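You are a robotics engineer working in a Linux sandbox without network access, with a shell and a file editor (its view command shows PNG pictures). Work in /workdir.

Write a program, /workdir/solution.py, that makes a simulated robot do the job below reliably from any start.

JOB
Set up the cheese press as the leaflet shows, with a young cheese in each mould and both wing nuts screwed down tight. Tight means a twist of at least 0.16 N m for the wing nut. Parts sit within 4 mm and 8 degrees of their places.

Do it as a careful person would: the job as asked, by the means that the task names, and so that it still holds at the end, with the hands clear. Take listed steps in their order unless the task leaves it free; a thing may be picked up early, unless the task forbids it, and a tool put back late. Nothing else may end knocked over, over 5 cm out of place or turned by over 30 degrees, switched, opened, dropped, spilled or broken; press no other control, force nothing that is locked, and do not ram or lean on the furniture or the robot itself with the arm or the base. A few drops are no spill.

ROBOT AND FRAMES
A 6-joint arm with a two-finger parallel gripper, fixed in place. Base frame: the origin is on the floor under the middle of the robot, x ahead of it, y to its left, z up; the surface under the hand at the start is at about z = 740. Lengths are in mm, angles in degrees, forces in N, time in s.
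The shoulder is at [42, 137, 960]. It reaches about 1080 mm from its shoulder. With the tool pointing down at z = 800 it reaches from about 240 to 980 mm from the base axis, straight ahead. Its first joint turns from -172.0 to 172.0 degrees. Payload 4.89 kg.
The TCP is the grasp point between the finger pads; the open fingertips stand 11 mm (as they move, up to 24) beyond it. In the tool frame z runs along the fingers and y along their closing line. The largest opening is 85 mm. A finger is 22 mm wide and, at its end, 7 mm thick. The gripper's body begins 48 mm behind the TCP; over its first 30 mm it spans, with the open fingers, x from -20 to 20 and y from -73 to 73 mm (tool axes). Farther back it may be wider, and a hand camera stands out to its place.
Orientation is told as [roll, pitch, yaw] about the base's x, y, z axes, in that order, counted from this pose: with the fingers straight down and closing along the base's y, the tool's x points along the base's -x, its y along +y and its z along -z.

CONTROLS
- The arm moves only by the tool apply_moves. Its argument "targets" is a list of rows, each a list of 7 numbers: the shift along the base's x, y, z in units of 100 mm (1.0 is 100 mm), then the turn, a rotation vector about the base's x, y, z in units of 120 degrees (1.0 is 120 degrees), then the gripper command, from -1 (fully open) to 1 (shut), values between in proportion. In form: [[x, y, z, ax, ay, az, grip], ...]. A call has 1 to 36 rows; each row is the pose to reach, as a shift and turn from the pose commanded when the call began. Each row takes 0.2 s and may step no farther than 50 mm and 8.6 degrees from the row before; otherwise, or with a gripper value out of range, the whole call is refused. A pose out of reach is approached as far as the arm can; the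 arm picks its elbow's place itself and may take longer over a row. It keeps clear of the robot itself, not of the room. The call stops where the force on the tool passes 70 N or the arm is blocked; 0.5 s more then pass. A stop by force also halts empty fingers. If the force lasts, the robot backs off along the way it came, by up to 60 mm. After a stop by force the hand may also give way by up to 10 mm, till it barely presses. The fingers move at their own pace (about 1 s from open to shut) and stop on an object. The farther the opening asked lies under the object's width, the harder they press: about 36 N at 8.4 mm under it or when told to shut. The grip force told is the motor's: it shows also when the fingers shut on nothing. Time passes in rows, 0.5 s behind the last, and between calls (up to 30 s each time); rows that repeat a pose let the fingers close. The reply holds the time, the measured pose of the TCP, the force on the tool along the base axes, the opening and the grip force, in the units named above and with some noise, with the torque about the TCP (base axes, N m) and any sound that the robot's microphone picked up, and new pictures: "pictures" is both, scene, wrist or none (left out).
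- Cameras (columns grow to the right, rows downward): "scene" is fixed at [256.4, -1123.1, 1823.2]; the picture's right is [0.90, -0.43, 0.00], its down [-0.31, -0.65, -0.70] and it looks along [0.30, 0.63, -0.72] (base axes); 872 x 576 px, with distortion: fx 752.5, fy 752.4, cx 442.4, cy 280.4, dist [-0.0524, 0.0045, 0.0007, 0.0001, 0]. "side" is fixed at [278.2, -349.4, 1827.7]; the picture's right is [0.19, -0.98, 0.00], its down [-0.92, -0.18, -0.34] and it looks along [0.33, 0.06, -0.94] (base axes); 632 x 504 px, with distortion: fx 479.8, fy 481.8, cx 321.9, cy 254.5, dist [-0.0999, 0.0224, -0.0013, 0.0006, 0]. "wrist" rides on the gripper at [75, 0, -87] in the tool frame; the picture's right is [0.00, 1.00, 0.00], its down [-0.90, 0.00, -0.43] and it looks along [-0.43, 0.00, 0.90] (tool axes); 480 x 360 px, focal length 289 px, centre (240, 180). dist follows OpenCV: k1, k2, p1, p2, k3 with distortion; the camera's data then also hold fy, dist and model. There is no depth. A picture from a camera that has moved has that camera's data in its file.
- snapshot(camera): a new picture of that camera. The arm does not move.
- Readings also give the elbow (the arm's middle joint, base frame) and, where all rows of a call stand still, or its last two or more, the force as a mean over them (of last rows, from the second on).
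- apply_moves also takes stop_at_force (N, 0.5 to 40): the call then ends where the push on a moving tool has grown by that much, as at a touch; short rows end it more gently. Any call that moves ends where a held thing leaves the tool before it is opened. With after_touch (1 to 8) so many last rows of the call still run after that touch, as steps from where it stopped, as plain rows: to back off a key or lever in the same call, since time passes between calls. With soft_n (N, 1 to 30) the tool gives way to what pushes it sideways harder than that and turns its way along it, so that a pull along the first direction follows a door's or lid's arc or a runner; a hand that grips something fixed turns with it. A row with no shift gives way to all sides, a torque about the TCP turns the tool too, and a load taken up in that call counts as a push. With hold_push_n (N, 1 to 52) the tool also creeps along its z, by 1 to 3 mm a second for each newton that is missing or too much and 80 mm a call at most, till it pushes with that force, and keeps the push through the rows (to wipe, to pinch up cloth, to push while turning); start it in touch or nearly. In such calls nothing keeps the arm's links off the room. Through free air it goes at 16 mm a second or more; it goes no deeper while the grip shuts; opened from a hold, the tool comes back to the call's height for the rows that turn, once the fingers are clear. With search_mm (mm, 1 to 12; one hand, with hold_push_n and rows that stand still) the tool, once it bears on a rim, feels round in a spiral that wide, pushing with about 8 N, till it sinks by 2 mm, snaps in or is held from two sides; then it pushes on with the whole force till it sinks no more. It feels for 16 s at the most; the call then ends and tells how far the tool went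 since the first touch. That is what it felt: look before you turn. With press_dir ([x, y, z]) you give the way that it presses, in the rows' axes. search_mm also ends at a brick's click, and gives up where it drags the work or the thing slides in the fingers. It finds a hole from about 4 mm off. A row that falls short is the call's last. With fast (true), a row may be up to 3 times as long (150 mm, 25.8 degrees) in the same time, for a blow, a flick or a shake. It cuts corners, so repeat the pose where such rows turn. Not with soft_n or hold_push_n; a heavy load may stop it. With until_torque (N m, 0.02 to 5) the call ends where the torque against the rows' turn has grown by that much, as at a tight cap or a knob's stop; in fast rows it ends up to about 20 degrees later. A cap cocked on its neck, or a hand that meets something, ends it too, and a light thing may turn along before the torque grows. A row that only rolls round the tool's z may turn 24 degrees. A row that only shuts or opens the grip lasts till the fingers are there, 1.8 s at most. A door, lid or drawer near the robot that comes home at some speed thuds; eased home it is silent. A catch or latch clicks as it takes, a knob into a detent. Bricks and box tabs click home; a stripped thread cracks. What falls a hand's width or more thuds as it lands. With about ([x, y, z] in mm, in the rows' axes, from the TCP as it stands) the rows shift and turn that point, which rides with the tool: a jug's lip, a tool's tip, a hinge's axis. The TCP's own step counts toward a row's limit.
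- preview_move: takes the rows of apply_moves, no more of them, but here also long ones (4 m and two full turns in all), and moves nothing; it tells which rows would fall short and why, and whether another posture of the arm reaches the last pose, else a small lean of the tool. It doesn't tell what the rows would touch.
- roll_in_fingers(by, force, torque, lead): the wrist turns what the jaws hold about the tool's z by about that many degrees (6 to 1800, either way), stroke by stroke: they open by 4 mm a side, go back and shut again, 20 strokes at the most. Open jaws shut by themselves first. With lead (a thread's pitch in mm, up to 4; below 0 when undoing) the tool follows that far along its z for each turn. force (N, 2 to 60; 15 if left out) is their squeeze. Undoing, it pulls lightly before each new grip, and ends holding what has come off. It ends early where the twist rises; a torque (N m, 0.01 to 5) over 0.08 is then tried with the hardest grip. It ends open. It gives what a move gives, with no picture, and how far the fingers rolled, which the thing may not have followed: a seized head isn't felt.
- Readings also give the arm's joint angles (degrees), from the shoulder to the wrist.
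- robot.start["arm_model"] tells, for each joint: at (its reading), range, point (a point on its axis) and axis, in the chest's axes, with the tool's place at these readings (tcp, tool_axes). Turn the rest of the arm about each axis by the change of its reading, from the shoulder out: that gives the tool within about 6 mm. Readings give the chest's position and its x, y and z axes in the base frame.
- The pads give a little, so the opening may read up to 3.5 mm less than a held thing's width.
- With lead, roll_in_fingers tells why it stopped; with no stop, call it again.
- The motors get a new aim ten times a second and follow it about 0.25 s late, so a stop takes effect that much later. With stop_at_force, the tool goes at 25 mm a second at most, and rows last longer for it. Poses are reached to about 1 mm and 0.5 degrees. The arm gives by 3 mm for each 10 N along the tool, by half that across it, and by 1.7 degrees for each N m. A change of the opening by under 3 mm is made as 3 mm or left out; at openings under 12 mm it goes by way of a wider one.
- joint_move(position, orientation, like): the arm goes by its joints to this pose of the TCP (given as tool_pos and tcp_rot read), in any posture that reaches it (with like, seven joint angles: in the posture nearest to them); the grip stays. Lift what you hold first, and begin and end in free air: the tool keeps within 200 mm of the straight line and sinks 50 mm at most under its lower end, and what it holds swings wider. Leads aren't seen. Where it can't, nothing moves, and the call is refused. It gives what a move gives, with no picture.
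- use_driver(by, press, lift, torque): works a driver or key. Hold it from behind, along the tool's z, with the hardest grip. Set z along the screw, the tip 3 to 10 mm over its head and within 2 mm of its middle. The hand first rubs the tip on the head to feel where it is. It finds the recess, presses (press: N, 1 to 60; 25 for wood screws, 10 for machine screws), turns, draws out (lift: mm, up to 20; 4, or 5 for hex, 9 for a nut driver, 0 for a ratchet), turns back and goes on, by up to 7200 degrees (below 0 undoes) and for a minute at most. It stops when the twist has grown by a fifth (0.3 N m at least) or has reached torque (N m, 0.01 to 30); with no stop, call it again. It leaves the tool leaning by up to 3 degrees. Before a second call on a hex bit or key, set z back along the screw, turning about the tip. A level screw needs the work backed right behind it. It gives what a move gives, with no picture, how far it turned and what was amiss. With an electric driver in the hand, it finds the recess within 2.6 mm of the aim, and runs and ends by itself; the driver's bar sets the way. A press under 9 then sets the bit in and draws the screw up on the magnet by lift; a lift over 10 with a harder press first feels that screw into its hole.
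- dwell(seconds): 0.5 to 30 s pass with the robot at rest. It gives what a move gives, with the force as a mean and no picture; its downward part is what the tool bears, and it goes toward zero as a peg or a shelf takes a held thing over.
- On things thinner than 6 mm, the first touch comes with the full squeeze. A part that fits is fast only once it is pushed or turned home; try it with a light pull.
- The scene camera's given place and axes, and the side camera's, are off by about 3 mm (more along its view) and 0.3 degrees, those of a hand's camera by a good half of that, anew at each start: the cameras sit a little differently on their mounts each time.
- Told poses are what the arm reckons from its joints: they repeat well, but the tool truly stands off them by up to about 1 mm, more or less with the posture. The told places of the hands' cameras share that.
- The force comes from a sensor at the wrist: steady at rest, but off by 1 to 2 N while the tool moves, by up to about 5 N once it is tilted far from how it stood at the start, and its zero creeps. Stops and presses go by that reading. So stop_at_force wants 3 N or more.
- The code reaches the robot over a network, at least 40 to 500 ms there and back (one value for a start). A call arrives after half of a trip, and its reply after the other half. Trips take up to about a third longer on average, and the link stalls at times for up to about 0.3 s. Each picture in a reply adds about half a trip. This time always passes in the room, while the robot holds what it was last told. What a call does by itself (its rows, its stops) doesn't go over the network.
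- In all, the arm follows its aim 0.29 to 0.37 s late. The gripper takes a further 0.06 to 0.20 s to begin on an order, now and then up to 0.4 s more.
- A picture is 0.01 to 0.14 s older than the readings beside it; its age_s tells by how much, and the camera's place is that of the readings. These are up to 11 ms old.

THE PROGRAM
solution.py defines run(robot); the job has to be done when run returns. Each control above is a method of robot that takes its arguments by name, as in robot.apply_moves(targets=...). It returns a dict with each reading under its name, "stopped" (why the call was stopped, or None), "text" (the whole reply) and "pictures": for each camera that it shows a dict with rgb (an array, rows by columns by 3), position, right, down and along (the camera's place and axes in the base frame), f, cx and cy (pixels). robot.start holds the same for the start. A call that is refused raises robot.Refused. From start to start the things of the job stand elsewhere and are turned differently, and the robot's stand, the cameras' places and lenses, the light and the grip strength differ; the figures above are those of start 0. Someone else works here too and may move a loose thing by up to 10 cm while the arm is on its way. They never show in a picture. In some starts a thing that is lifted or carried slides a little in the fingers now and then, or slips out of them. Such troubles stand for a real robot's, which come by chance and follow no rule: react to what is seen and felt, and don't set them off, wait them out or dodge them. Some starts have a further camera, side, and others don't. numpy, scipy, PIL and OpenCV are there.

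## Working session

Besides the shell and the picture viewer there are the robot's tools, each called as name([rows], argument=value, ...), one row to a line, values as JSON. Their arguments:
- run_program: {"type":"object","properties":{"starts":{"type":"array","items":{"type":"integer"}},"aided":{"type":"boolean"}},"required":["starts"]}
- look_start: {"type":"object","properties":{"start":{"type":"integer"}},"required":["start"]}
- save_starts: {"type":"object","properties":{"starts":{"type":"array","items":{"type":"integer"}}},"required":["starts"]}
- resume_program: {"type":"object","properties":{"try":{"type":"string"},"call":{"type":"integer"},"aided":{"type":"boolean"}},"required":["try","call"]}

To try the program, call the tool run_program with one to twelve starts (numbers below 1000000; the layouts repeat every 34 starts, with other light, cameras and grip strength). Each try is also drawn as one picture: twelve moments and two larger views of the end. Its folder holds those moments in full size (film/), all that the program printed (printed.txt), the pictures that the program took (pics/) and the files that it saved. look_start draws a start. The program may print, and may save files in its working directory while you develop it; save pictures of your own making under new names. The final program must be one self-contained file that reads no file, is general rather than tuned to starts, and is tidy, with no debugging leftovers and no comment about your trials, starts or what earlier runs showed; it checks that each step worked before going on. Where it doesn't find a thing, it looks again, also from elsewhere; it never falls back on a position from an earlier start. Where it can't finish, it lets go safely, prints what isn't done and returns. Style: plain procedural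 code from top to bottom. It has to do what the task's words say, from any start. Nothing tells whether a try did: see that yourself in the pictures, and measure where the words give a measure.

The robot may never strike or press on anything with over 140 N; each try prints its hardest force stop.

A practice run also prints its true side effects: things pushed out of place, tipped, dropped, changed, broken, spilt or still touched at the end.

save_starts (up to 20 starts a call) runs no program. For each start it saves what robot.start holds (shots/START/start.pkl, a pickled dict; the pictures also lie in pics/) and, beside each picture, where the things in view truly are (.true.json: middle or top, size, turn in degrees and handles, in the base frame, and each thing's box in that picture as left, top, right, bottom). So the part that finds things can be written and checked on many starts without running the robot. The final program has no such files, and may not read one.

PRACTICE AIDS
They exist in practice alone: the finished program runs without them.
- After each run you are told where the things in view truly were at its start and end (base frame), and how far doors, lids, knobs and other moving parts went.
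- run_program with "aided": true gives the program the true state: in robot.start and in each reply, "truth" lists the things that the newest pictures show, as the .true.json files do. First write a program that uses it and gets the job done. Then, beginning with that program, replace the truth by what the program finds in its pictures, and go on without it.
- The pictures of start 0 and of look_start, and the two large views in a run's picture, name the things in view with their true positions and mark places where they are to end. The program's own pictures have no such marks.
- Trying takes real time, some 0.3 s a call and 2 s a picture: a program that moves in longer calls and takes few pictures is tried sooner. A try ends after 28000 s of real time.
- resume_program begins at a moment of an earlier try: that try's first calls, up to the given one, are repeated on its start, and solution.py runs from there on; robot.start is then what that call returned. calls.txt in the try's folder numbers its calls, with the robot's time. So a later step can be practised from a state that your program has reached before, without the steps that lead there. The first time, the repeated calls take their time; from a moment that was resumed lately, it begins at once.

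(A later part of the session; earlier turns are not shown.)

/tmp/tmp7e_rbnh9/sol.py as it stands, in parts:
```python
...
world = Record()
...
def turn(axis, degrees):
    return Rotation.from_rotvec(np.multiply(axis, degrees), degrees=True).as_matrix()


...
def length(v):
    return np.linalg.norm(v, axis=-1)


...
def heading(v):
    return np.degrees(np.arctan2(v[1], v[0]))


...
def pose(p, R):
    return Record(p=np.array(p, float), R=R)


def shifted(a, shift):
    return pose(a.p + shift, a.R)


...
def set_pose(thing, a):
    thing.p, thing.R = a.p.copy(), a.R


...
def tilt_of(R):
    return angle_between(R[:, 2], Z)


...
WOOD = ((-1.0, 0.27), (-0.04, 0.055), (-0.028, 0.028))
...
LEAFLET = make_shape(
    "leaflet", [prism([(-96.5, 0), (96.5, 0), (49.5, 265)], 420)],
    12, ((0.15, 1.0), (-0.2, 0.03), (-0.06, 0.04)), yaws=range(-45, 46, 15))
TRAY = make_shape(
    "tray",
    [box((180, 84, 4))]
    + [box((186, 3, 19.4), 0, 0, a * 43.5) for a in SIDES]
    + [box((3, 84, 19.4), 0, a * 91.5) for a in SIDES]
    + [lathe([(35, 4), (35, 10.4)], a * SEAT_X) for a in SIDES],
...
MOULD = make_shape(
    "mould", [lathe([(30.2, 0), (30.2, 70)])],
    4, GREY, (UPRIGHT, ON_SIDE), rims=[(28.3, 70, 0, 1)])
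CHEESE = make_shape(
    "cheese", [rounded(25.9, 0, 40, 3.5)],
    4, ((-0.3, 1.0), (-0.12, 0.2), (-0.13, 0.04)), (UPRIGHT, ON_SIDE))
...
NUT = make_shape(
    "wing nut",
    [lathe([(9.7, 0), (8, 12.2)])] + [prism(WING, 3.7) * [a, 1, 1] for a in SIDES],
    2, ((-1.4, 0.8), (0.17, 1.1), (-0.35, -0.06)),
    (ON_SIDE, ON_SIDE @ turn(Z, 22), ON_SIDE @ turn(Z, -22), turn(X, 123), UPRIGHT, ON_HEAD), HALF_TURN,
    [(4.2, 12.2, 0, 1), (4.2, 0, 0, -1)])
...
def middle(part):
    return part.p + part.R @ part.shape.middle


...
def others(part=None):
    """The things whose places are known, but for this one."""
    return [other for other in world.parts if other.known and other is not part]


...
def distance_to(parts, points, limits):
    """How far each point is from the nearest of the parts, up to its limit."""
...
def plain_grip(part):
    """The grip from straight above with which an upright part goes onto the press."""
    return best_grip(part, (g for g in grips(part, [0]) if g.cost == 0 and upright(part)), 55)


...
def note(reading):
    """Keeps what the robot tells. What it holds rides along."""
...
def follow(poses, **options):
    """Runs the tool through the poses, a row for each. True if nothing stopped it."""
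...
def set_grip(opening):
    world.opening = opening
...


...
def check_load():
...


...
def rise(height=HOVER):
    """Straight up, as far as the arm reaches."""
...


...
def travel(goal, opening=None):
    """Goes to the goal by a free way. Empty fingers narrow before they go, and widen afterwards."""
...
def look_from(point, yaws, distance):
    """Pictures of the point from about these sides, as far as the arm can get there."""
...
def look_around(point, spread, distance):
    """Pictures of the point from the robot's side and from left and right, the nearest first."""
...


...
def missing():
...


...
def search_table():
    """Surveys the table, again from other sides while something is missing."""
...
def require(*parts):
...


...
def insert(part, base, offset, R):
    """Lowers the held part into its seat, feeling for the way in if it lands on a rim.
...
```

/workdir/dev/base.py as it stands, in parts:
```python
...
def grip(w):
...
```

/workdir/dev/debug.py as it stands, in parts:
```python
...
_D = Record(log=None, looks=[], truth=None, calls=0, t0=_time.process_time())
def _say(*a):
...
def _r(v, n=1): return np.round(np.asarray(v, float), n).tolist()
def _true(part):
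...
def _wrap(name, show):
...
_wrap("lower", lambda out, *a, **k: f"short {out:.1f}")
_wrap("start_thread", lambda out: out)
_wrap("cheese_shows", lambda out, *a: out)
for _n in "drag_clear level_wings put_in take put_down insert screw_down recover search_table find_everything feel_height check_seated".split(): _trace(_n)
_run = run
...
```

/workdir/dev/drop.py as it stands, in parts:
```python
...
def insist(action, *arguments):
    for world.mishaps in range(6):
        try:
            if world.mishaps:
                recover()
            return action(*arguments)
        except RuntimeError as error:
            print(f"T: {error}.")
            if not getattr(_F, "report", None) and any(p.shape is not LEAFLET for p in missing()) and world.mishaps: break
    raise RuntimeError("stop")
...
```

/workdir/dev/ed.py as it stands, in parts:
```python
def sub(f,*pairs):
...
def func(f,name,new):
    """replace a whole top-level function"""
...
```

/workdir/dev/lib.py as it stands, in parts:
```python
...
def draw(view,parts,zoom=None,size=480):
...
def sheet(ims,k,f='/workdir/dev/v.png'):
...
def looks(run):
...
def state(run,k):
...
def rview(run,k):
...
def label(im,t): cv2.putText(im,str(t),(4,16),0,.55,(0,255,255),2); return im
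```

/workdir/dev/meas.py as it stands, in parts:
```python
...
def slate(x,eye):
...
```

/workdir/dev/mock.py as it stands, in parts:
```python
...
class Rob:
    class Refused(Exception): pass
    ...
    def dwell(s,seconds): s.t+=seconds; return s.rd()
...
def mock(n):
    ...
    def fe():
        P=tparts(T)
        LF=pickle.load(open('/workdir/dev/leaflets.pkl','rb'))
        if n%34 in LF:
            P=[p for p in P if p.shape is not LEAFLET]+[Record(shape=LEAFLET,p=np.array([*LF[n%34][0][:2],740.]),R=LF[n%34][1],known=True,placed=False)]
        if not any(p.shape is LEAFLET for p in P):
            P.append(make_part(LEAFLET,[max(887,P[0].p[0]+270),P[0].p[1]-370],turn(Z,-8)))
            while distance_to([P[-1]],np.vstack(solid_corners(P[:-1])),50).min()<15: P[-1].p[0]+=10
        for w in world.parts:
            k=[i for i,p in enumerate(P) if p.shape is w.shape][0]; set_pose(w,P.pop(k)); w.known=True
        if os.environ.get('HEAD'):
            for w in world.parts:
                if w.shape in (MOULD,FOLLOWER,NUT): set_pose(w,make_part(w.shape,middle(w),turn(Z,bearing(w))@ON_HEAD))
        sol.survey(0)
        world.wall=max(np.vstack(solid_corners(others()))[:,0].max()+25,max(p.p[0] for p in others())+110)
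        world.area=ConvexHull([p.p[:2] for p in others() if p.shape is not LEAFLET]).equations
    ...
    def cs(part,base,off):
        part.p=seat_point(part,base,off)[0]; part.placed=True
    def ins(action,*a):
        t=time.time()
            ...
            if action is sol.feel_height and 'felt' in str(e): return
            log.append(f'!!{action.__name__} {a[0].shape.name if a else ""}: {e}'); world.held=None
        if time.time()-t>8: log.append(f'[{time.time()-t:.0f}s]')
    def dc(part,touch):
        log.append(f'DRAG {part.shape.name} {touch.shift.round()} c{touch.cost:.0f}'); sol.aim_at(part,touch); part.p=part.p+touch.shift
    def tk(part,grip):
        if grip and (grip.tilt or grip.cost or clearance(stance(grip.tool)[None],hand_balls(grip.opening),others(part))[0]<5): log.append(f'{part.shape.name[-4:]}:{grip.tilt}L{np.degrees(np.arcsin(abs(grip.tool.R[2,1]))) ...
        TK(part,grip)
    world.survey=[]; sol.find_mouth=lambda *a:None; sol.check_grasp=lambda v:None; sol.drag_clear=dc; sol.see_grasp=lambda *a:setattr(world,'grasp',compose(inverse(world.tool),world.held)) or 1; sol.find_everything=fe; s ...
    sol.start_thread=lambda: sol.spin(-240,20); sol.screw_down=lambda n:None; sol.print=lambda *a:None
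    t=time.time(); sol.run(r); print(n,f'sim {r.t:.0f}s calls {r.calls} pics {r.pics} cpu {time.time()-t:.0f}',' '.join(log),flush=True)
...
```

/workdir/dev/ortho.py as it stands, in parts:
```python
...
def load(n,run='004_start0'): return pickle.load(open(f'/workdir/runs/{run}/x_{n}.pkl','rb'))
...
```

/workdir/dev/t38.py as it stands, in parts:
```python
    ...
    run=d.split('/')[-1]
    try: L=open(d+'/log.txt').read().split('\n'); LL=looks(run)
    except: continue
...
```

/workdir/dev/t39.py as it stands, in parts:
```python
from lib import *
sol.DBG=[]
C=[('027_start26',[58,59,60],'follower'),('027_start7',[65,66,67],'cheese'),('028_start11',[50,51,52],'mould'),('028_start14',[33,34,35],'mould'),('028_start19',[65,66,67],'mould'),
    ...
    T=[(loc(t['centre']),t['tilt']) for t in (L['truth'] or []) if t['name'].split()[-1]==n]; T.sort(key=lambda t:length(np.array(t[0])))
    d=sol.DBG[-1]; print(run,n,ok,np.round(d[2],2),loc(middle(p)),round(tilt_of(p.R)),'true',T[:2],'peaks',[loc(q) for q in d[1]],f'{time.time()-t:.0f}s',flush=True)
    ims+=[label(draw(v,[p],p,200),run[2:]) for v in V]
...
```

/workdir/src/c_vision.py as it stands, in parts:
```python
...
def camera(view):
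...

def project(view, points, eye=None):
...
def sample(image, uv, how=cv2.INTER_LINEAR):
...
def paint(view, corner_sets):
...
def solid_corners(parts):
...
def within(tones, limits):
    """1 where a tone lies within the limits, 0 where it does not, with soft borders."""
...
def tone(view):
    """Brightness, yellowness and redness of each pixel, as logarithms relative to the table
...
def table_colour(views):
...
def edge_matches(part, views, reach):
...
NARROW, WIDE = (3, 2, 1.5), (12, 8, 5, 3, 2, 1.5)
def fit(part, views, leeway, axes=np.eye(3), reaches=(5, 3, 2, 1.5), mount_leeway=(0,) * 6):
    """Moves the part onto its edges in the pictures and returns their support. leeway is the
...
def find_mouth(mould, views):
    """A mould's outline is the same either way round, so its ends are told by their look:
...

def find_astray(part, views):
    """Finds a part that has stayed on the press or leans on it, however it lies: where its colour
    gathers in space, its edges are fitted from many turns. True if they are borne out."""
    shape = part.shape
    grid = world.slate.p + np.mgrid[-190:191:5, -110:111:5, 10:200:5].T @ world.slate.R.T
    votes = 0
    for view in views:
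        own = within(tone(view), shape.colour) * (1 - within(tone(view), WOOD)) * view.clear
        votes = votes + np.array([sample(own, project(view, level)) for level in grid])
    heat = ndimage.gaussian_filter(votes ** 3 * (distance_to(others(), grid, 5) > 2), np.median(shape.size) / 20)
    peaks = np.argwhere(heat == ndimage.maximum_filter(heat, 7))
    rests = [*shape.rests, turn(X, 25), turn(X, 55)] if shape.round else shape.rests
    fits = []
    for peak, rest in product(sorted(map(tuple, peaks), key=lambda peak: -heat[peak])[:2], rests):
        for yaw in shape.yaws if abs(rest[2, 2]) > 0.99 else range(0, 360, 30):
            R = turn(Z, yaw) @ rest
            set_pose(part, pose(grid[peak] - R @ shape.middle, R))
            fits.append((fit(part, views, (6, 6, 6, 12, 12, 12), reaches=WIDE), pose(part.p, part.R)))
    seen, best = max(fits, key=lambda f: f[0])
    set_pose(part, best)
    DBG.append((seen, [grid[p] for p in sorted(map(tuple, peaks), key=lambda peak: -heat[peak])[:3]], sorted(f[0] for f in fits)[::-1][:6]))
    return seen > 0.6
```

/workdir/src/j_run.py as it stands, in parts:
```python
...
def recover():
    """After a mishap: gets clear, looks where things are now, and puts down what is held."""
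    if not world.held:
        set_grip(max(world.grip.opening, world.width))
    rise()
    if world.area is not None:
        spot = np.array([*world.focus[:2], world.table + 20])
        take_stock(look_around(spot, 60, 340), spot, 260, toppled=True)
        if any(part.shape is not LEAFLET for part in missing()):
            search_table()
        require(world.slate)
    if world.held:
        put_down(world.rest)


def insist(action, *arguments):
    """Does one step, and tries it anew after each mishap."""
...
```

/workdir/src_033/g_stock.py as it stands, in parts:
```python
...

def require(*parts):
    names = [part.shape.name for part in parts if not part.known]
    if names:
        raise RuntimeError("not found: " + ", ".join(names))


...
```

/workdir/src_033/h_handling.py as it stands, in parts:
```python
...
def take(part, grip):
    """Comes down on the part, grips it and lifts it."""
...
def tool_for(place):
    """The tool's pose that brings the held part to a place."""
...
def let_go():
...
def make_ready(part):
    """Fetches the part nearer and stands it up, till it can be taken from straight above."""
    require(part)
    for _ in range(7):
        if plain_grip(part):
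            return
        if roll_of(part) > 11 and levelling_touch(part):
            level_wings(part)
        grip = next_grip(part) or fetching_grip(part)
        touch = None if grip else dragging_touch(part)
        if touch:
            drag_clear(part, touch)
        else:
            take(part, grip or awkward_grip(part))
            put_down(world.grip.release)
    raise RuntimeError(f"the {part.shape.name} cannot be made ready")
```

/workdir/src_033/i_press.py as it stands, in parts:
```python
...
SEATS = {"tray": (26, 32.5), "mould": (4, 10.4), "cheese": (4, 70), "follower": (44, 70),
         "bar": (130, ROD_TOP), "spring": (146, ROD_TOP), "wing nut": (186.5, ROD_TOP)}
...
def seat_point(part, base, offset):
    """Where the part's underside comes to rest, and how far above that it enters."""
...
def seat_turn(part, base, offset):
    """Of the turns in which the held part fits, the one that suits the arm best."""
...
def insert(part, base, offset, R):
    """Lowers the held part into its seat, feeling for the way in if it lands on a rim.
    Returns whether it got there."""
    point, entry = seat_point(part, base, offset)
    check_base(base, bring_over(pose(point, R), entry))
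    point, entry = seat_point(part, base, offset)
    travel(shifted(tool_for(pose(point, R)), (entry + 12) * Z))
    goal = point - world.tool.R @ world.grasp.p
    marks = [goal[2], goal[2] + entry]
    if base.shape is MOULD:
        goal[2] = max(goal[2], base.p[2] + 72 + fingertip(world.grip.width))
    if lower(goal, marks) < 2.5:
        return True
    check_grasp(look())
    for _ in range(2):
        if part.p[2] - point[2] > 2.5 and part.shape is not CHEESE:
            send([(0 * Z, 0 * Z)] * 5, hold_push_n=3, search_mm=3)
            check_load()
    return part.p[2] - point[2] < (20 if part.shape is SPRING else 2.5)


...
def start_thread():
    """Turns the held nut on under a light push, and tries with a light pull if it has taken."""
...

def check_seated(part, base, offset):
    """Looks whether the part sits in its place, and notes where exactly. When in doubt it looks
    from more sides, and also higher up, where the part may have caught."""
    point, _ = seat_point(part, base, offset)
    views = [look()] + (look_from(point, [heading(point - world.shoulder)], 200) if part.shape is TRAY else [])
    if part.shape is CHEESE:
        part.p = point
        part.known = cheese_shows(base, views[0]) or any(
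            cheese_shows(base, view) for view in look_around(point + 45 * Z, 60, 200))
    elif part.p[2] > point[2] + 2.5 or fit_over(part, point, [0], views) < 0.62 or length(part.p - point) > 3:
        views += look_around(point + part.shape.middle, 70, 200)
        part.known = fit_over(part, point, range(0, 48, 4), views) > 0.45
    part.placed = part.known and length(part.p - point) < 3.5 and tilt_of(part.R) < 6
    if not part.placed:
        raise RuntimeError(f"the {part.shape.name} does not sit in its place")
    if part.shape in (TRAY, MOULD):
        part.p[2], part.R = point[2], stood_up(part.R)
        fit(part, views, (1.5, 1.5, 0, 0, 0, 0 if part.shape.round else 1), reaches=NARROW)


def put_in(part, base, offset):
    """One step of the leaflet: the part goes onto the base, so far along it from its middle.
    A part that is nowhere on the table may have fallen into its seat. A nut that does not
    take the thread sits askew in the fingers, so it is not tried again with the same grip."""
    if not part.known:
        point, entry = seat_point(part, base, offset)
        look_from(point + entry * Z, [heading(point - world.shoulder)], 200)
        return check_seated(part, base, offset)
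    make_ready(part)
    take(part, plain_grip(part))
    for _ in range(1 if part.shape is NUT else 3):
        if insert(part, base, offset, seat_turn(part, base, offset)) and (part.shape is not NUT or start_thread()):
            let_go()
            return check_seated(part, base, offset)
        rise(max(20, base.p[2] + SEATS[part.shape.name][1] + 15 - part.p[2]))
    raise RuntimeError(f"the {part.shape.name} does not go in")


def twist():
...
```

```bash
cd /workdir; python3 - <<'EOF'
import sys; sys.path.insert(0,'/workdir/dev')
from ed import *
func('src/c_vision.py','find_astray','''
def find_astray(part, views):
    """Finds a part that has stayed on the press or leans on it, however it lies. Its edges are
    fitted in many turns about the spots where its colour gathers. True if they are borne out."""
    shape = part.shape
    grid = world.slate.p + np.mgrid[-190:191:5, -110:111:5, 10:170:5].T @ world.slate.R.T
    votes = 0
    for view in views:
        own = within(tone(view), shape.colour) * (1 - within(tone(view), WOOD)) * view.clear
        votes = votes + np.array([sample(own, project(view, level)) for level in grid])
    heat = ndimage.gaussian_filter(votes ** 3 * (distance_to(others(), grid, 5) > 2), np.median(shape.size) / 20)
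    rests = [*shape.rests, turn(X, 25), turn(X, 55)] if shape.round else shape.rests
    turns = [turn(Z, yaw) @ R for R in rests for yaw in (list(shape.yaws) * 12 if abs(R[2, 2]) > 0.99 else range(0, 360, 30))[:12]]
    spots = world.chance.choice(grid.reshape(-1, 3), 4 * len(turns), p=heat.ravel() ** 4 / (heat ** 4).sum())
    fits = []
    for spot, R in zip(spots, turns * 4):
        set_pose(part, pose(spot - R @ shape.middle, R))
        fits.append((fit(part, views, (6, 6, 6, 12, 12, 12), reaches=(12, 8, 5, 5, 3, 2)), pose(part.p, part.R)))
    seen, best = max(fits, key=lambda f: f[0])
    set_pose(part, best)
    DBG.append((seen, [len(m.points) for m in edge_matches(part, views, 2)], sorted(f[0] for f in fits)[::-1][:6]))
    return seen > 0.8
''')
EOF
cd dev; sed -i "s/'peaks',\[loc(q) for q in d\[1\]\]/'n',d[1]/; s/^sol.DBG=\[\]/sol.DBG=[]; world.chance=np.random.default_rng(0)/" t39.py
export OMP_NUM_THREADS=1; (timeout 550 python3 t39.py 0 > m1.txt 2>&1 & timeout 550 python3 t39.py 1 > m2.txt 2>&1; wait); cat m1.txt m2.txt
```

```text
027_start26 follower True [0.94 0.93 0.93 0.93 0.93 0.93] [-32, -92, 32] 77 true [([-32, -93, 32], 76), ([-247, -21, 28], 0)] n [95, 74, 73] 42s
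028_start11 mould False [0.75 0.74 0.74 0.66 0.65 0.6 ] [-24, 11, 73] 0 true [([-24, 10, 71], 0), ([-247, 94, 35], 0)] n [153, 148, 149] 33s
028_start19 mould False [0.54 0.52 0.5  0.5  0.5  0.49] [64, 21, 45] 68 true [([17, -24, 71], 68), ([-45, -1, 66], 0)] n [133, 130, 134] 33s
028_start0 mould False [0.53 0.53 0.52 0.52 0.51 0.5 ] [-22, 1, 59] 63 true [([151, 214, 35], 0), ([-55, 241, -705], 0)] n [154, 82, 154] 34s
030_start2 spring False [0.72 0.66 0.65 0.64 0.62 0.62] [-18, 28, 42] 95 true [([-116, 1, 162], 0), ([180, 90, 16], 0)] n [22, 47, 51] 29s
030_start24 follower True [0.87 0.87 0.87 0.86 0.86 0.86] [44, -1, 103] 0 true [([44, -1, 103], 0), ([-265, 201, 29], 0)] n [32, 32, 32] 42s
033_start204 cheese True [0.92 0.91 0.9  0.9  0.9  0.89] [-44, 0, 110] 89 true [] n [53, 52, 55] 32s
027_start7 cheese True [0.95 0.95 0.95 0.95 0.95 0.95] [83, 2, 119] 19 true [([-45, 0, 54], 180), ([83, 2, 118], 19)] n [62, 66, 68] 29s
028_start14 mould True [0.87 0.6  0.57 0.56 0.52 0.51] [11, 7, 66] 89 true [([11, 7, 66], 90), ([249, 152, 35], 0)] n [153, 153, 103] 34s
028_start3 mould False [0.72 0.68 0.59 0.59 0.57 0.56] [-45, 0, 69] 0 true [([-45, 0, 65], 0), ([-264, 152, 35], 0)] n [130, 130, 130] 31s
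030_start15 spring True [0.86 0.83 0.78 0.75 0.75 0.75] [34, 29, 46] 81 true [([-119, 15, 162], 0), ([322, 114, 16], 0)] n [21, 36, 23] 29s
030_start24 cheese False [0.72 0.71 0.69 0.68 0.66 0.62] [45, -3, 98] 34 true [([44, -1, 55], 0), ([-188, 259, 21], 0)] n [48, 38, 40] 30s
031_start209 cheese False [0.47 0.47 0.47 0.47 0.46 0.46] [-185, -113, 106] 48 true [] n [14, 42, 48] 27s
```

```bash
cd /workdir; python3 - <<'EOF'
import sys; sys.path.insert(0,'/workdir/dev')
from ed import *
func('src/c_vision.py','find_astray','''
def find_astray(part, views):
    """Looks for a part that has stayed on the press or leans on it, however it lies. Its edges
    are fitted in many turns about the spots where its colour gathers."""
    shape = part.shape
    grid = world.slate.p + np.mgrid[-190:191:5, -110:111:5, 10:170:5].T @ world.slate.R.T
    votes = 0.01
    for view in views:
        own = within(tone(view), shape.colour) * (1 - within(tone(view), WOOD)) * view.clear
        votes = votes + np.array([sample(own, project(view, level)) for level in grid])
    heat = ndimage.gaussian_filter(votes ** 3 * (distance_to(others(), grid, 5) > 2), np.median(shape.size) / 20) ** 4
    rests = [*shape.rests, turn(X, 25), turn(X, 55)] if shape.round else shape.rests
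    spots = world.chance.choice(grid.reshape(-1, 3), 160, p=heat.ravel() / heat.sum())
    fits = []
    for k, spot in enumerate(spots):
        R = turn(Z, world.chance.uniform(0, 360)) @ rests[k % len(rests)]
        set_pose(part, pose(spot - R @ shape.middle, R))
        fit(part, views, (6, 6, 6, 12, 12, 12), reaches=(12, 8, 5, 5, 3, 2))
        fits.append((support(part, views, doubt=60), pose(part.p, part.R)))
    seen, best = max(fits, key=lambda f: f[0])
    set_pose(part, best)
    part.known = seen > 0.6
    if part.known and shape is MOULD:
        find_mouth(part, views)
''')
func('src/c_vision.py','support','''
def support(part, views, unseen=0.0, doubt=10):
    """The share of the part's edges that the pictures bear out. So many points of doubt are
    added, which count as unseen; they decide if the pictures hardly show the part."""
    hits = [m.found & (abs(m.offset) < np.clip(170 / length(middle(part) - camera(m.view).p), 1.1, 1.7))
            for m in edge_matches(part, views, 2)]
    return (sum(h.sum() for h in hits) / part.shape.crisp + doubt * unseen) / (sum(map(len, hits)) + doubt)
''')
sub('src/j_run.py','''        if any(part.shape is not LEAFLET for part in missing()):
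            search_table()
        require(world.slate)
''','''        if any(part.shape is not LEAFLET for part in missing()):
            search_table()
        require(world.slate)
        lost = [part for part in missing() if part.shape is not LEAFLET]
        views = look_around(world.slate.p + 80 * Z, 90, 260) if lost else []
        for part in lost:
            find_astray(part, views)
''')
sub('src/i_press.py','''    if not part.known:
        point, entry = seat_point(part, base, offset)
        look_from''','''    point, entry = seat_point(part, base, offset)
    if not part.known or sits_at(part, point):
        look_from''',
'''    part.placed = part.known and length(part.p - point) < 3.5 and tilt_of(part.R) < 6
''','''    part.placed = part.known and sits_at(part, point)
''',
'''def check_seated(''','''def sits_at(part, point):
    return length(part.p - point) < 3.5 and tilt_of(part.R) < 6


def check_seated(''',
'''    A part that is nowhere on the table may have fallen into its seat. A nut''','''    A part that has slipped may have fallen into its seat. A nut''')
s=open('/workdir/dev/debug.py').read()
s=s.replace('''_wrap("start_thread"''','''_astray = find_astray
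def find_astray(part, views):
    global fit
    keep, fit = fit, _fit
    try: _astray(part, views)
    finally: fit = keep
    _say(f"  astray {part.shape.name} v{len(views)} {part.known} s={support(part, views, doubt=60):.2f} at {_r((middle(part) - world.slate.p) @ world.slate.R, 0)} tilt {tilt_of(part.R):.0f}", _true(part))
_wrap("start_thread"''')
open('/workdir/dev/debug.py','w').write(s)
EOF
cd dev; cat > t39.py <<'EOF'
from lib import *
world.chance=np.random.default_rng(0); world.mishaps=1
C=[('027_start26',[58,59,60],'follower'),('027_start7',[65,66,67],'cheese'),('028_start11',[50,51,52],'mould'),('028_start14',[33,34,35],'mould'),('028_start19',[65,66,67],'mould'),
('028_start3',[48,49,50],'mould'),('028_start0',[40,41,42],'mould'),('030_start15',[87,88,89],'spring'),('030_start2',[92,93,94],'spring'),('030_start24',[54,55,56],'cheese'),('030_start24',[106,107,108],'follower'),('031_start209',[43,44,45],'cheese'),('033_start204',[73,74,75],'cheese')]
for run,ks,n in C[int(sys.argv[1])::2]:
    world.wood=None; state(run,1); world.wood=table_colour([rview(run,j) for j in range(1,7)])
    L=state(run,ks[-1]); V=[rview(run,k) for k in ks]; p=[p for p in missing() if p.shape.name==n][0]; t=time.time()
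    find_astray(p,V); s=world.slate; loc=lambda q:((np.array(q)-s.p)@s.R).round().astype(int).tolist()
    T=[(loc(t['centre']),t['tilt']) for t in (L['truth'] or []) if t['name'].split()[-1]==n]; T.sort(key=lambda t:length(np.array(t[0])))
    print(run,n,p.known,round(support(p,V,doubt=60),2),loc(middle(p)),round(tilt_of(p.R)),'true',T[:1],f'{time.time()-t:.0f}s',end=' ')
    if p.known:
        st=pickle.load(open(f'/workdir/shots/{int(run[9:])%34}/start.pkl','rb')); world.shoulder=np.add(st["chest position"], st["arm_model"]["point"][0]); world.wall=1100; world.aim=world.tool
        for f in (plain_grip,righting_grip,fetching_grip,awkward_grip):
            g=f(p); print(f.__name__[:4],g and (g.tilt,round(g.cost)),end=' ')
    print(flush=True)
EOF
export OMP_NUM_THREADS=1; (timeout 550 python3 t39.py 0 > m1.txt 2>&1 & timeout 550 python3 t39.py 1 > m2.txt 2>&1; wait); cat m1.txt m2.txt
```

```text
027_start26 follower True 0.78 [-32, -92, 32] 77 true [([-32, -93, 32], 76)] 28s plai None righ (15, 6) fetc (0, 0) awkw (0, 0) 
028_start11 mould True 0.68 [-24, 11, 73] 0 true [([-24, 10, 71], 0)] 30s plai (0, 0) righ (0, 0) fetc (0, 0) awkw (0, 75) 
028_start19 mould False 0.5 [57, -5, 41] 62 true [([17, -24, 71], 68)] 32s 
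028_start0 mould False 0.57 [49, -10, 33] 64 true [([151, 214, 35], 0)] 32s 
030_start2 spring False 0.54 [-1, 29, 108] 47 true [([-116, 1, 162], 0)] 27s 
030_start24 follower False 0.59 [44, -1, 103] 0 true [([44, -1, 103], 0)] 31s 
033_start204 cheese True 0.69 [-44, 0, 111] 90 true [] 27s plai None righ (30, 12) fetc (0, 0) awkw (-4, 2) 
027_start7 cheese True 0.76 [83, 2, 119] 19 true [([-45, 0, 54], 180)] 27s plai None righ (0, 0) fetc (4, 2) awkw (0, 0) 
028_start14 mould False 0.54 [-60, -4, 50] 67 true [([11, 7, 66], 90)] 33s 
028_start3 mould True 0.66 [-45, 0, 68] 0 true [([-45, 0, 65], 0)] 29s plai None righ None fetc None awkw None 
030_start15 spring True 0.62 [-80, 30, 63] 12 true [([-119, 15, 162], 0)] 25s plai None righ None fetc None awkw None 
030_start24 cheese False 0.54 [45, -4, 98] 31 true [([44, -1, 55], 0)] 23s 
031_start209 cheese False 0.47 [61, -11, 73] 33 true [] 23s 
```

```bash
cd /workdir; python3 - <<'EOF'
import sys,re; sys.path.insert(0,'/workdir/dev')
from ed import *
s=open('/workdir/src/c_vision.py').read(); a=s.index('def find_astray'); body=s[a:].rstrip('\n')
open('/workdir/src/c_vision.py','w').write(s[:a])
body=body.replace('def find_astray(part, views):','def find_astray(part):').replace('    shape = part.shape\n','    shape, views = part.shape, look_around(world.slate.p + 80 * Z, 90, 260)\n')
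body=body.replace('    votes = 0.01\n','    votes = np.full(grid.shape[:3], 0.01)\n').replace('votes = votes + np.array([sample(own, project(view, level)) for level in grid])','votes += [sample(own, project(view, level)) for level in grid]')
sub('src/g_stock.py','def require(*parts):',body+'\n\n\ndef require(*parts):')
sub('src/j_run.py','''        lost = [part for part in missing() if part.shape is not LEAFLET]
        views = look_around(world.slate.p + 80 * Z, 90, 260) if lost else []
        for part in lost:
            find_astray(part, views)
''','')
sub('src/h_handling.py','''    require(part)
    for _ in range(7):''','''    if not part.known:
        find_astray(part)
    require(part)
    for _ in range(7):''')
func('src/i_press.py','sits_at','')
sub('src/i_press.py','''def check_seated(part, base, offset):''','''def seated(part, base, offset):''',
'''    part.placed = part.known and sits_at(part, point)
    if not part.placed:
        raise RuntimeError(f"the {part.shape.name} does not sit in its place")
    if part.shape in (TRAY, MOULD):
''','''    part.placed = part.known and length(part.p - point) < 3.5 and tilt_of(part.R) < 6
    if part.placed and part.shape in (TRAY, MOULD):
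''','''0 if part.shape.round else 1), reaches=NARROW)
''','''0 if part.shape.round else 1), reaches=NARROW)
    return part.placed


def fell_into_seat(part, base, offset):
    """A cheese that is stuck in the mould's mouth would pass for seated, so that is ruled out first."""
    if part.shape is CHEESE:
        find_astray(part)
    point, entry = seat_point(part, base, offset)
    look_from(point + entry * Z, [heading(point - world.shoulder)], 200)
    return not part.known and seated(part, base, offset)
''')
func('src/i_press.py','put_in','''
def put_in(part, base, offset):
    """One step of the leaflet: the part goes onto the base, so far along it from its middle.
    A part that is nowhere on the table may have fallen into its seat. A nut that does not
    take the thread sits askew in the fingers, so it is not tried again with the same grip."""
    if not part.known and fell_into_seat(part, base, offset):
        return
    make_ready(part)
    take(part, plain_grip(part))
    for _ in range(1 if part.shape is NUT else 3):
        if insert(part, base, offset, seat_turn(part, base, offset)) and (part.shape is not NUT or start_thread()):
            let_go()
            if seated(part, base, offset):
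                return
            raise RuntimeError(f"the {part.shape.name} does not sit in its place")
        rise(max(20, base.p[2] + SEATS[part.shape.name][1] + 15 - part.p[2]))
    raise RuntimeError(f"the {part.shape.name} does not go in")
''')
s=open('/workdir/dev/debug.py').read()
s=s.replace('def find_astray(part, views):','def find_astray(part):').replace('_astray(part, views)','_astray(part)').replace(' v{len(views)} {part.known} s={support(part, views, doubt=60):.2f} at',' {part.known} at').replace('feel_height check_seated"','feel_height seated"')
open('/workdir/dev/debug.py','w').write(s)
s=open('/workdir/dev/mock.py').read()
s=s.replace('sol.check_seated=cs','sol.seated=cs').replace('part.placed=True\n','part.placed=True; return True\n')
open('/workdir/dev/mock.py','w').write(s)
EOF
cat > dev/drop3.py <<'EOF'

# ---- practice harness: lets the carried part go near its seat, to try the recovery
_F = Record(step=-1, seen=[], rng=None, todo=False, report=None)
_put_in2, _insert2 = put_in, insert
def _truth(name):
    r = world.robot.snapshot(camera="wrist")
    return [(_r((np.array(t["centre"]) - world.slate.p) @ world.slate.R, 0), t["tilt"]) for t in r["truth"] if t["name"].split()[-1] == name.split()[-1]]
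def put_in(part, base, offset):
    if _F.rng is None: _F.rng = np.random.default_rng(int(abs(world.slate.p[:2]).sum() * 1000) % 100000)
    if not any(p is part for p in _F.seen):
        _F.seen.append(part); _F.step += 1; _F.todo = _F.step in (3, 4, 5, 6)
    if _F.step > 6: raise world.robot.Refused("enough")
    return _put_in2(part, base, offset)
def insert(part, base, offset, R):
    if _F.todo:
        _F.todo = False
        point, entry = seat_point(part, base, offset)
        off = turn(Z, _F.rng.uniform(0, 360)) @ X * _F.rng.uniform(5, 22)
        travel(shifted(tool_for(pose(point, R)), (entry + 25) * Z))
        follow([shifted(world.aim, off)] * 2)
        set_grip(world.width + 12); note(world.robot.dwell(seconds=3))
        print(f"DROP {part.shape.name} {_r(off[:2], 0)} call {_D.calls}", _truth(part.shape.name))
        check_load()
    return _insert2(part, base, offset, R)
def insist(action, *arguments):
    for world.mishaps in range(5):
        try:
            if world.mishaps:
                recover()
            return action(*arguments)
        except RuntimeError as error:
            print(f"T: {error}.")
    raise RuntimeError("stop")
def gauge_rods(g=gauge_rods):
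    if _F.step < 0: g()
EOF
dev/build.sh d dev/drop3.py; cd dev; python3 mock.py 3 | cut -c1-100
```

```text
1752 solution.py
3 sim 468s calls 192 pics 84 cpu 12 ould:-28L0>0/w60/c11/g12  nut:30L0>0/w44/c12/g18  nut:0L0>32/w44
```

run_program(starts=[5,7,14,24,32,33], aided=true)

```text
start 5: the program ran to its end; ended at 476 s after 212 calls; force stops 0; side effects: none; picture: runs/035_start5/film.png
truly, at the start (base frame, mm): cheese press slate middle [673.0, 250.0, 834.0], turned -90.0 degrees; whey tray middle [434.0, 336.0, 750.0], turned -2.0 degrees; cheese mould middle [764.0, 482.0, 775.0], turned -70.0 degrees; young cheese middle [492.0, 636.0, 760.0], turned 34.0 degrees; beech follower middle [426.0, 460.0, 768.0], turned 81.0 degrees; press spring middle [561.0, 256.0, 756.0], turned 145.0 degrees; cheese mould middle [461.0, 136.0, 775.0], turned -32.0 degrees; young cheese middle [629.0, 21.0, 760.0], turned 60.0 degrees; beech follower middle [509.0, -116.0, 768.0], turned 159.0 degrees; press spring middle [630.0, -114.0, 756.0], turned -112.0 degrees; oak press bar middle [850.0, 418.0, 748.0], turned -90.0 degrees; wing nut middle [661.0, 584.0, 749.0], turned 25.0 degrees; wing nut middle [720.0, -65.0, 749.0], turned 69.0 degrees
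truly, at the end (base frame, mm): cheese press slate middle [673.0, 250.0, 834.0], turned -90.0 degrees; whey tray middle [673.0, 250.0, 776.0], turned -90.0 degrees; cheese mould middle [673.0, 294.0, 805.0], turned -90.0 degrees; young cheese middle [492.0, 636.0, 760.0], turned 34.0 degrees; beech follower middle [426.0, 460.0, 768.0], turned 81.0 degrees; press spring middle [561.0, 256.0, 756.0], turned 145.0 degrees; cheese mould middle [673.0, 205.0, 805.0], turned 15.0 degrees; young cheese middle [671.0, 203.0, 844.0], turned 97.0 degrees; beech follower middle [509.0, -116.0, 768.0], turned 159.0 degrees; press spring middle [630.0, -114.0, 756.0], turned -112.0 degrees; oak press bar middle [850.0, 418.0, 748.0], turned -90.0 degrees; wing nut middle [564.0, 505.0, 751.0], turned 56.0 degrees; wing nut middle [494.0, 19.0, 751.0], turned 146.0 degrees
DROP cheese [17.0, 10.0] call 126 [([386.0, 181.0, 20.0], 0), ([-47.0, 2.0, 104.0], 27)]
T: the cheese has left the fingers.
T: no way to grip the cheese.
T: no way to grip the cheese.
T: no way to grip the cheese.
T: no way to grip the cheese.
Gave up: stop. Not done: put a cheese in a mould; set a follower on a cheese; measure the rods; lay the bar on the followers; slip a spring over a rod; start a wing nut on a rod; screw a wing nut down tight.
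sim 474.9 cpu 85

start 7: the program ran to its end; ended at 783 s after 364 calls; force stops 0; side effects: none; picture: runs/035_start7/film.png
truly, at the start (base frame, mm): cheese press slate middle [679.0, 216.0, 834.0], turned -94.0 degrees; whey tray middle [453.0, 169.0, 750.0], turned 29.0 degrees; cheese mould middle [640.0, 437.0, 775.0], turned -2.0 degrees; young cheese middle [740.0, 518.0, 760.0], turned -31.0 degrees; beech follower middle [505.0, 432.0, 768.0], turned -163.0 degrees; press spring middle [605.0, 589.0, 756.0], turned -94.0 degrees; cheese mould middle [538.0, 11.0, 775.0], turned 92.0 degrees; young cheese middle [656.0, -108.0, 760.0], turned -121.0 degrees; beech follower middle [754.0, -203.0, 768.0], turned -71.0 degrees; press spring middle [687.0, 27.0, 756.0], turned -93.0 degrees; oak press bar middle [810.0, 261.0, 748.0], turned -87.0 degrees; wing nut middle [738.0, 402.0, 749.0], turned -90.0 degrees; wing nut middle [617.0, -1.0, 749.0], turned -137.0 degrees
truly, at the end (base frame, mm): cheese press slate middle [679.0, 216.0, 834.0], turned -94.0 degrees; whey tray middle [679.0, 216.0, 776.0], turned 86.0 degrees; cheese mould middle [683.0, 261.0, 805.0], turned -35.0 degrees; young cheese middle [685.0, 260.0, 794.0], turned -71.0 degrees; beech follower middle [505.0, 432.0, 768.0], turned -163.0 degrees; press spring middle [605.0, 589.0, 756.0], turned -94.0 degrees; cheese mould middle [676.0, 172.0, 805.0], turned 132.0 degrees; young cheese middle [676.0, 174.0, 794.0], turned -36.0 degrees; beech follower middle [754.0, -203.0, 768.0], turned -71.0 degrees; press spring middle [687.0, 27.0, 756.0], turned -93.0 degrees; oak press bar middle [810.0, 261.0, 748.0], turned -87.0 degrees; wing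 nut middle [554.0, 333.0, 751.0], turned -179.0 degrees; wing nut middle [758.0, -68.0, 751.0], turned -150.0 degrees
DROP cheese [20.0, 8.0] call 128 [([306.0, -40.0, 20.0], 0), ([-28.0, -18.0, 120.0], 0)]
T: the cheese has left the fingers.
DROP cheese [-12.0, 2.0] call 216 [([44.0, -3.0, 105.0], 32), ([-42.0, -0.0, 54.0], 0)]
T: the cheese has left the fingers.
T: the cheese was not gripped.
T: no way to grip the cheese.
T: no way to grip the cheese.
T: no way to grip the cheese.
Gave up: stop. Not done: put a cheese in a mould; set a follower on a cheese; measure the rods; lay the bar on the followers; slip a spring over a rod; start a wing nut on a rod; screw a wing nut down tight.
sim 782.3 cpu 173

start 14: the program ran to its end; ended at 456 s after 214 calls; force stops 0; side effects: none; picture: runs/035_start14/film.png
truly, at the start (base frame, mm): cheese press slate middle [684.0, -6.0, 834.0], turned -86.0 degrees; whey tray middle [471.0, -71.0, 750.0], turned 4.0 degrees; cheese mould middle [516.0, 233.0, 775.0], turned 56.0 degrees; young cheese middle [686.0, 362.0, 760.0], turned 71.0 degrees; beech follower middle [539.0, 113.0, 768.0], turned 88.0 degrees; press spring middle [910.0, 136.0, 756.0], turned 160.0 degrees; cheese mould middle [552.0, -217.0, 775.0], turned -30.0 degrees; young cheese middle [666.0, -467.0, 760.0], turned -93.0 degrees; beech follower middle [608.0, -339.0, 768.0], turned 63.0 degrees; press spring middle [480.0, -344.0, 756.0], turned -173.0 degrees; oak press bar middle [799.0, -48.0, 748.0], turned -92.0 degrees; wing nut middle [435.0, 51.0, 749.0], turned 100.0 degrees; wing nut middle [918.0, -28.0, 749.0], turned 175.0 degrees
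truly, at the end (base frame, mm): cheese press slate middle [684.0, -6.0, 834.0], turned -86.0 degrees; whey tray middle [684.0, -5.0, 776.0], turned 94.0 degrees; cheese mould middle [680.0, 40.0, 805.0], turned 26.0 degrees; young cheese middle [686.0, 362.0, 760.0], turned 71.0 degrees; beech follower middle [539.0, 113.0, 768.0], turned 88.0 degrees; press spring middle [910.0, 136.0, 756.0], turned 160.0 degrees; cheese mould middle [686.0, -50.0, 805.0], turned 39.0 degrees; young cheese middle [685.0, -53.0, 844.0], turned -44.0 degrees; beech follower middle [608.0, -339.0, 768.0], turned 63.0 degrees; press spring middle [480.0, -344.0, 756.0], turned -173.0 degrees; oak press bar middle [799.0, -48.0, 748.0], turned -92.0 degrees; wing nut middle [659.0, 245.0, 751.0], turned -125.0 degrees; wing nut middle [709.0, -256.0, 751.0], turned -171.0 degrees
DROP cheese [4.0, 17.0] call 128 [([366.0, -26.0, 20.0], 0), ([-48.0, 2.0, 104.0], 29)]
T: the cheese has left the fingers.
T: no way to grip the cheese.
T: no way to grip the cheese.
T: no way to grip the cheese.
T: no way to grip the cheese.
Gave up: stop. Not done: put a cheese in a mould; set a follower on a cheese; measure the rods; lay the bar on the followers; slip a spring over a rod; start a wing nut on a rod; screw a wing nut down tight.
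sim 456.2 cpu 88

start 24: the program ran to its end; ended at 802 s after 318 calls; force stops 0; side effects: none; picture: runs/035_start24/film.png
truly, at the start (base frame, mm): cheese press slate middle [685.0, 274.0, 834.0], turned 88.0 degrees; whey tray middle [421.0, -152.0, 750.0], turned -10.0 degrees; cheese mould middle [563.0, 351.0, 775.0], turned -105.0 degrees; young cheese middle [523.0, 177.0, 760.0], turned -175.0 degrees; beech follower middle [639.0, 500.0, 768.0], turned -85.0 degrees; press spring middle [721.0, 512.0, 756.0], turned 107.0 degrees; cheese mould middle [584.0, -206.0, 775.0], turned 130.0 degrees; young cheese middle [418.0, 97.0, 760.0], turned 86.0 degrees; beech follower middle [473.0, 18.0, 768.0], turned -147.0 degrees; press spring middle [773.0, -92.0, 756.0], turned -175.0 degrees; oak press bar middle [879.0, 397.0, 748.0], turned 64.0 degrees; wing nut middle [574.0, 597.0, 749.0], turned 36.0 degrees; wing nut middle [667.0, 33.0, 749.0], turned -135.0 degrees
truly, at the end (base frame, mm): cheese press slate middle [685.0, 274.0, 834.0], turned 88.0 degrees; whey tray middle [686.0, 274.0, 776.0], turned 87.0 degrees; cheese mould middle [688.0, 320.0, 805.0], turned -123.0 degrees; young cheese middle [689.0, 320.0, 794.0], turned -161.0 degrees; beech follower middle [639.0, 500.0, 768.0], turned -85.0 degrees; press spring middle [721.0, 512.0, 756.0], turned 107.0 degrees; cheese mould middle [683.0, 230.0, 805.0], turned -161.0 degrees; young cheese middle [683.0, 229.0, 794.0], turned 106.0 degrees; beech follower middle [473.0, 18.0, 768.0], turned -147.0 degrees; press spring middle [773.0, -92.0, 756.0], turned -175.0 degrees; oak press bar middle [879.0, 397.0, 748.0], turned 64.0 degrees; wing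 nut middle [552.0, 454.0, 751.0], turned 56.0 degrees; wing nut middle [661.0, 24.0, 751.0], turned 179.0 degrees
DROP cheese [3.0, -6.0] call 130 [([-104.0, 158.0, 21.0], 0), ([-42.0, 0.0, 106.0], 30)]
T: the cheese has left the fingers.
DROP cheese [-3.0, 17.0] call 231 [([46.0, -2.0, 55.0], 0), ([-45.0, 0.0, 55.0], 0)]
T: the cheese has left the fingers.
T: no way to grip the cheese.
T: no way to grip the cheese.
T: no way to grip the cheese.
T: no way to grip the cheese.
Gave up: stop. Not done: put a cheese in a mould; set a follower on a cheese; measure the rods; lay the bar on the followers; slip a spring over a rod; start a wing nut on a rod; screw a wing nut down tight.
sim 801.1 cpu 206

start 32: the program ran to its end; ended at 604 s after 269 calls; force stops 0; side effects: none; picture: runs/035_start32/film.png
truly, at the start (base frame, mm): cheese press slate middle [629.0, 310.0, 834.0], turned -86.0 degrees; whey tray middle [401.0, 273.0, 750.0], turned 177.0 degrees; cheese mould middle [691.0, 529.0, 775.0], turned 80.0 degrees; young cheese middle [429.0, 552.0, 760.0], turned 97.0 degrees; beech follower middle [581.0, 726.0, 768.0], turned 84.0 degrees; press spring middle [523.0, 628.0, 756.0], turned -43.0 degrees; cheese mould middle [639.0, 104.0, 775.0], turned 61.0 degrees; young cheese middle [499.0, 142.0, 760.0], turned -106.0 degrees; beech follower middle [837.0, 285.0, 768.0], turned -133.0 degrees; press spring middle [681.0, -18.0, 756.0], turned -82.0 degrees; oak press bar middle [738.0, 300.0, 748.0], turned -90.0 degrees; wing nut middle [506.0, 370.0, 749.0], turned -125.0 degrees; wing nut middle [879.0, 380.0, 749.0], turned -177.0 degrees
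truly, at the end (base frame, mm): cheese press slate middle [629.0, 310.0, 834.0], turned -86.0 degrees; whey tray middle [629.0, 310.0, 776.0], turned 94.0 degrees; cheese mould middle [627.0, 355.0, 805.0], turned 61.0 degrees; young cheese middle [429.0, 552.0, 760.0], turned 97.0 degrees; beech follower middle [581.0, 726.0, 768.0], turned 84.0 degrees; press spring middle [523.0, 628.0, 756.0], turned -43.0 degrees; cheese mould middle [631.0, 266.0, 805.0], turned 71.0 degrees; young cheese middle [630.0, 266.0, 794.0], turned -84.0 degrees; beech follower middle [837.0, 285.0, 768.0], turned -133.0 degrees; press spring middle [681.0, -18.0, 756.0], turned -82.0 degrees; oak press bar middle [738.0, 300.0, 748.0], turned -90.0 degrees; wing nut middle [454.0, 410.0, 751.0], turned -19.0 degrees; wing nut middle [575.0, 536.0, 751.0], turned -125.0 degrees
T: the wing nut has left the fingers.
T: the mould has left the fingers.
DROP cheese [4.0, 17.0] call 182 [([254.0, 184.0, 20.0], 0), ([-44.0, 2.0, 54.0], 0)]
T: the cheese has left the fingers.
T: no way to grip the cheese.
T: no way to grip the cheese.
T: no way to grip the cheese.
T: no way to grip the cheese.
Gave up: stop. Not done: put a cheese in a mould; set a follower on a cheese; measure the rods; lay the bar on the followers; slip a spring over a rod; start a wing nut on a rod; screw a wing nut down tight.
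sim 603.3 cpu 75

start 33: the program ran to its end; ended at 707 s after 313 calls; force stops 0; side effects: none; picture: runs/035_start33/film.png
truly, at the start (base frame, mm): cheese press slate middle [723.0, 250.0, 834.0], turned -90.0 degrees; whey tray middle [518.0, 369.0, 750.0], turned -175.0 degrees; cheese mould middle [714.0, 634.0, 775.0], turned 72.0 degrees; young cheese middle [527.0, 497.0, 760.0], turned 172.0 degrees; beech follower middle [671.0, 472.0, 768.0], turned -149.0 degrees; press spring middle [748.0, 457.0, 756.0], turned 2.0 degrees; cheese mould middle [517.0, -69.0, 775.0], turned 8.0 degrees; young cheese middle [615.0, 61.0, 760.0], turned -69.0 degrees; beech follower middle [531.0, 229.0, 768.0], turned -63.0 degrees; press spring middle [608.0, 256.0, 756.0], turned 127.0 degrees; oak press bar middle [830.0, 271.0, 748.0], turned -86.0 degrees; wing nut middle [853.0, 461.0, 749.0], turned -141.0 degrees; wing nut middle [683.0, -54.0, 749.0], turned 31.0 degrees
truly, at the end (base frame, mm): cheese press slate middle [723.0, 250.0, 834.0], turned -90.0 degrees; whey tray middle [724.0, 250.0, 776.0], turned 90.0 degrees; cheese mould middle [723.0, 296.0, 805.0], turned 39.0 degrees; young cheese middle [726.0, 297.0, 844.0], turned 142.0 degrees; beech follower middle [671.0, 472.0, 768.0], turned -149.0 degrees; press spring middle [748.0, 457.0, 756.0], turned 2.0 degrees; cheese mould middle [723.0, 204.0, 805.0], turned 66.0 degrees; young cheese middle [723.0, 204.0, 794.0], turned -35.0 degrees; beech follower middle [531.0, 229.0, 768.0], turned -63.0 degrees; press spring middle [608.0, 256.0, 756.0], turned 127.0 degrees; oak press bar middle [830.0, 271.0, 748.0], turned -86.0 degrees; wing nut middle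 [591.0, 149.0, 751.0], turned 99.0 degrees; wing nut middle [648.0, -25.0, 751.0], turned -58.0 degrees
DROP cheese [9.0, -2.0] call 128 [([247.0, 196.0, 21.0], 0), ([-44.0, 1.0, 109.0], 45)]
T: the cheese has left the fingers.
DROP cheese [-13.0, -8.0] call 227 [([48.0, -3.0, 105.0], 26), ([-45.0, -0.0, 55.0], 0)]
T: the cheese has left the fingers.
T: no way to grip the cheese.
T: no way to grip the cheese.
T: no way to grip the cheese.
T: no way to grip the cheese.
Gave up: stop. Not done: put a cheese in a mould; set a follower on a cheese; measure the rods; lay the bar on the followers; slip a spring over a rod; start a wing nut on a rod; screw a wing nut down tight.
sim 706.8 cpu 123
```

```bash
cd /workdir/dev; grep -H "astray" ../runs/035_*/log.txt | cut -c9-150; cat > t40.py <<'EOF'
from lib import *
import re
ims=[]
for d in sorted(glob.glob('/workdir/runs/035_start*')):
    run=d.split('/')[-1]; L=open(d+'/log.txt').read().split('\n'); ks=[]
    world.wood=None; state(run,1); world.wood=table_colour([rview(run,j) for j in range(1,7)])
    for i,l in enumerate(L):
        if 'LOOK' in l: ks.append(int(l.split()[-1]))
        if l.startswith('  astray'):
            before=looks(run)[ks[-1]]['parts']; j=[j for j,p in enumerate(before) if not p[3] and p[0]=='cheese'][0]
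            state(run,ks[-1]+1); p=world.parts[j]; V=[rview(run,k) for k in ks[-3:]]
            M=edge_matches(p,V,2); col=[]
            for v in V:
                m=paint(v,solid_corners([p])); own=within(tone(v),CHEESE.colour)*(1-within(tone(v),WOOD)); col.append((own*m).sum()/m.sum())
            print(run,ks[-3:],l[9:60],'s60 %.2f s %.2f'%(support(p,V,doubt=60),support(p,V)),[len(m.points) for m in M],np.round(col,2))
            ims+=[label(draw(v,[p],p,160),run[9:]) for v in V]
sheet(ims,9)
EOF
OMP_NUM_THREADS=1 python3 t40.py
```

```text
035_start14/log.txt:  astray cheese True at [-47.0, 2.0, 105.0] tilt 30 err [-0.1, 1.3, 1.2] tilt 30.2/29
035_start24/log.txt:  astray cheese True at [-43.0, 1.0, 106.0] tilt 32 err [-0.2, -0.9, 0.2] tilt 32.1/30
035_start24/log.txt:  astray cheese False at [-41.0, 0.0, 93.0] tilt 8 err [0.1, 3.6, 38.5] tilt 8.5/0
035_start32/log.txt:  astray cheese False at [-12.0, -16.0, 62.0] tilt 65 err [16.2, 33.5, 7.6] tilt 65.4/0
035_start33/log.txt:  astray cheese True at [-45.0, 1.0, 108.0] tilt 45 err [-0.4, -0.7, -0.7] tilt 44.6/45
035_start33/log.txt:  astray cheese True at [47.0, -3.0, 105.0] tilt 29 err [-0.6, -0.4, 0.1] tilt 28.8/26
035_start5/log.txt:  astray cheese True at [-47.0, 1.0, 105.0] tilt 28 err [0.4, 0.6, 0.4] tilt 27.7/27
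035_start7/log.txt:  astray cheese True at [-27.0, -18.0, 120.0] tilt 0 err [-0.1, 0.2, -0.2] tilt 0.4/0
035_start7/log.txt:  astray cheese True at [45.0, -3.0, 106.0] tilt 32 err [-0.3, 0.1, 0.7] tilt 32.1/32
035_start7/log.txt:  astray cheese False at [-45.0, -2.0, 100.0] tilt 29 err [1.0, -3.6, 45.2] tilt 29.3/0
035_start14 [65, 66, 67] cheese True at [-47.0, 2.0, 105.0] tilt 30 err [-0. s60 0.66 s 0.86 [54, 49, 47] [1.   0.99 0.99]
035_start24 [65, 66, 67] cheese True at [-43.0, 1.0, 106.0] tilt 32 err [-0. s60 0.68 s 0.90 [44, 50, 53] [0.99 0.99 0.98]
035_start24 [104, 105, 106] cheese False at [-41.0, 0.0, 93.0] tilt 8 err [0.1, s60 0.45 s 0.61 [41, 41, 44] [0.82 0.81 0.69]
035_start32 [82, 83, 84] cheese False at [-12.0, -16.0, 62.0] tilt 65 err [1 s60 0.47 s 0.65 [37, 39, 46] [0.88 0.95 0.83]
035_start33 [65, 66, 67] cheese True at [-45.0, 1.0, 108.0] tilt 45 err [-0. s60 0.69 s 0.87 [54, 64, 65] [0.99 1.   1.  ]
035_start33 [104, 105, 106] cheese True at [47.0, -3.0, 105.0] tilt 29 err [-0. s60 0.68 s 0.91 [49, 43, 49] [0.88 1.   0.97]
035_start5 [65, 66, 67] cheese True at [-47.0, 1.0, 105.0] tilt 28 err [0.4 s60 0.63 s 0.85 [45, 46, 46] [0.98 1.   0.99]
035_start7 [65, 66, 67] cheese True at [-27.0, -18.0, 120.0] tilt 0 err [-0 s60 0.76 s 0.95 [64, 64, 62] [1.   1.   0.99]
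035_start7 [99, 100, 101] cheese True at [45.0, -3.0, 106.0] tilt 32 err [-0. s60 0.67 s 0.88 [53, 53, 47] [1.   0.99 0.99]
035_start7 [126, 127, 128] cheese False at [-45.0, -2.0, 100.0] tilt 29 err [1 s60 0.49 s 0.64 [41, 51, 56] [0.73 0.84 0.77]
```

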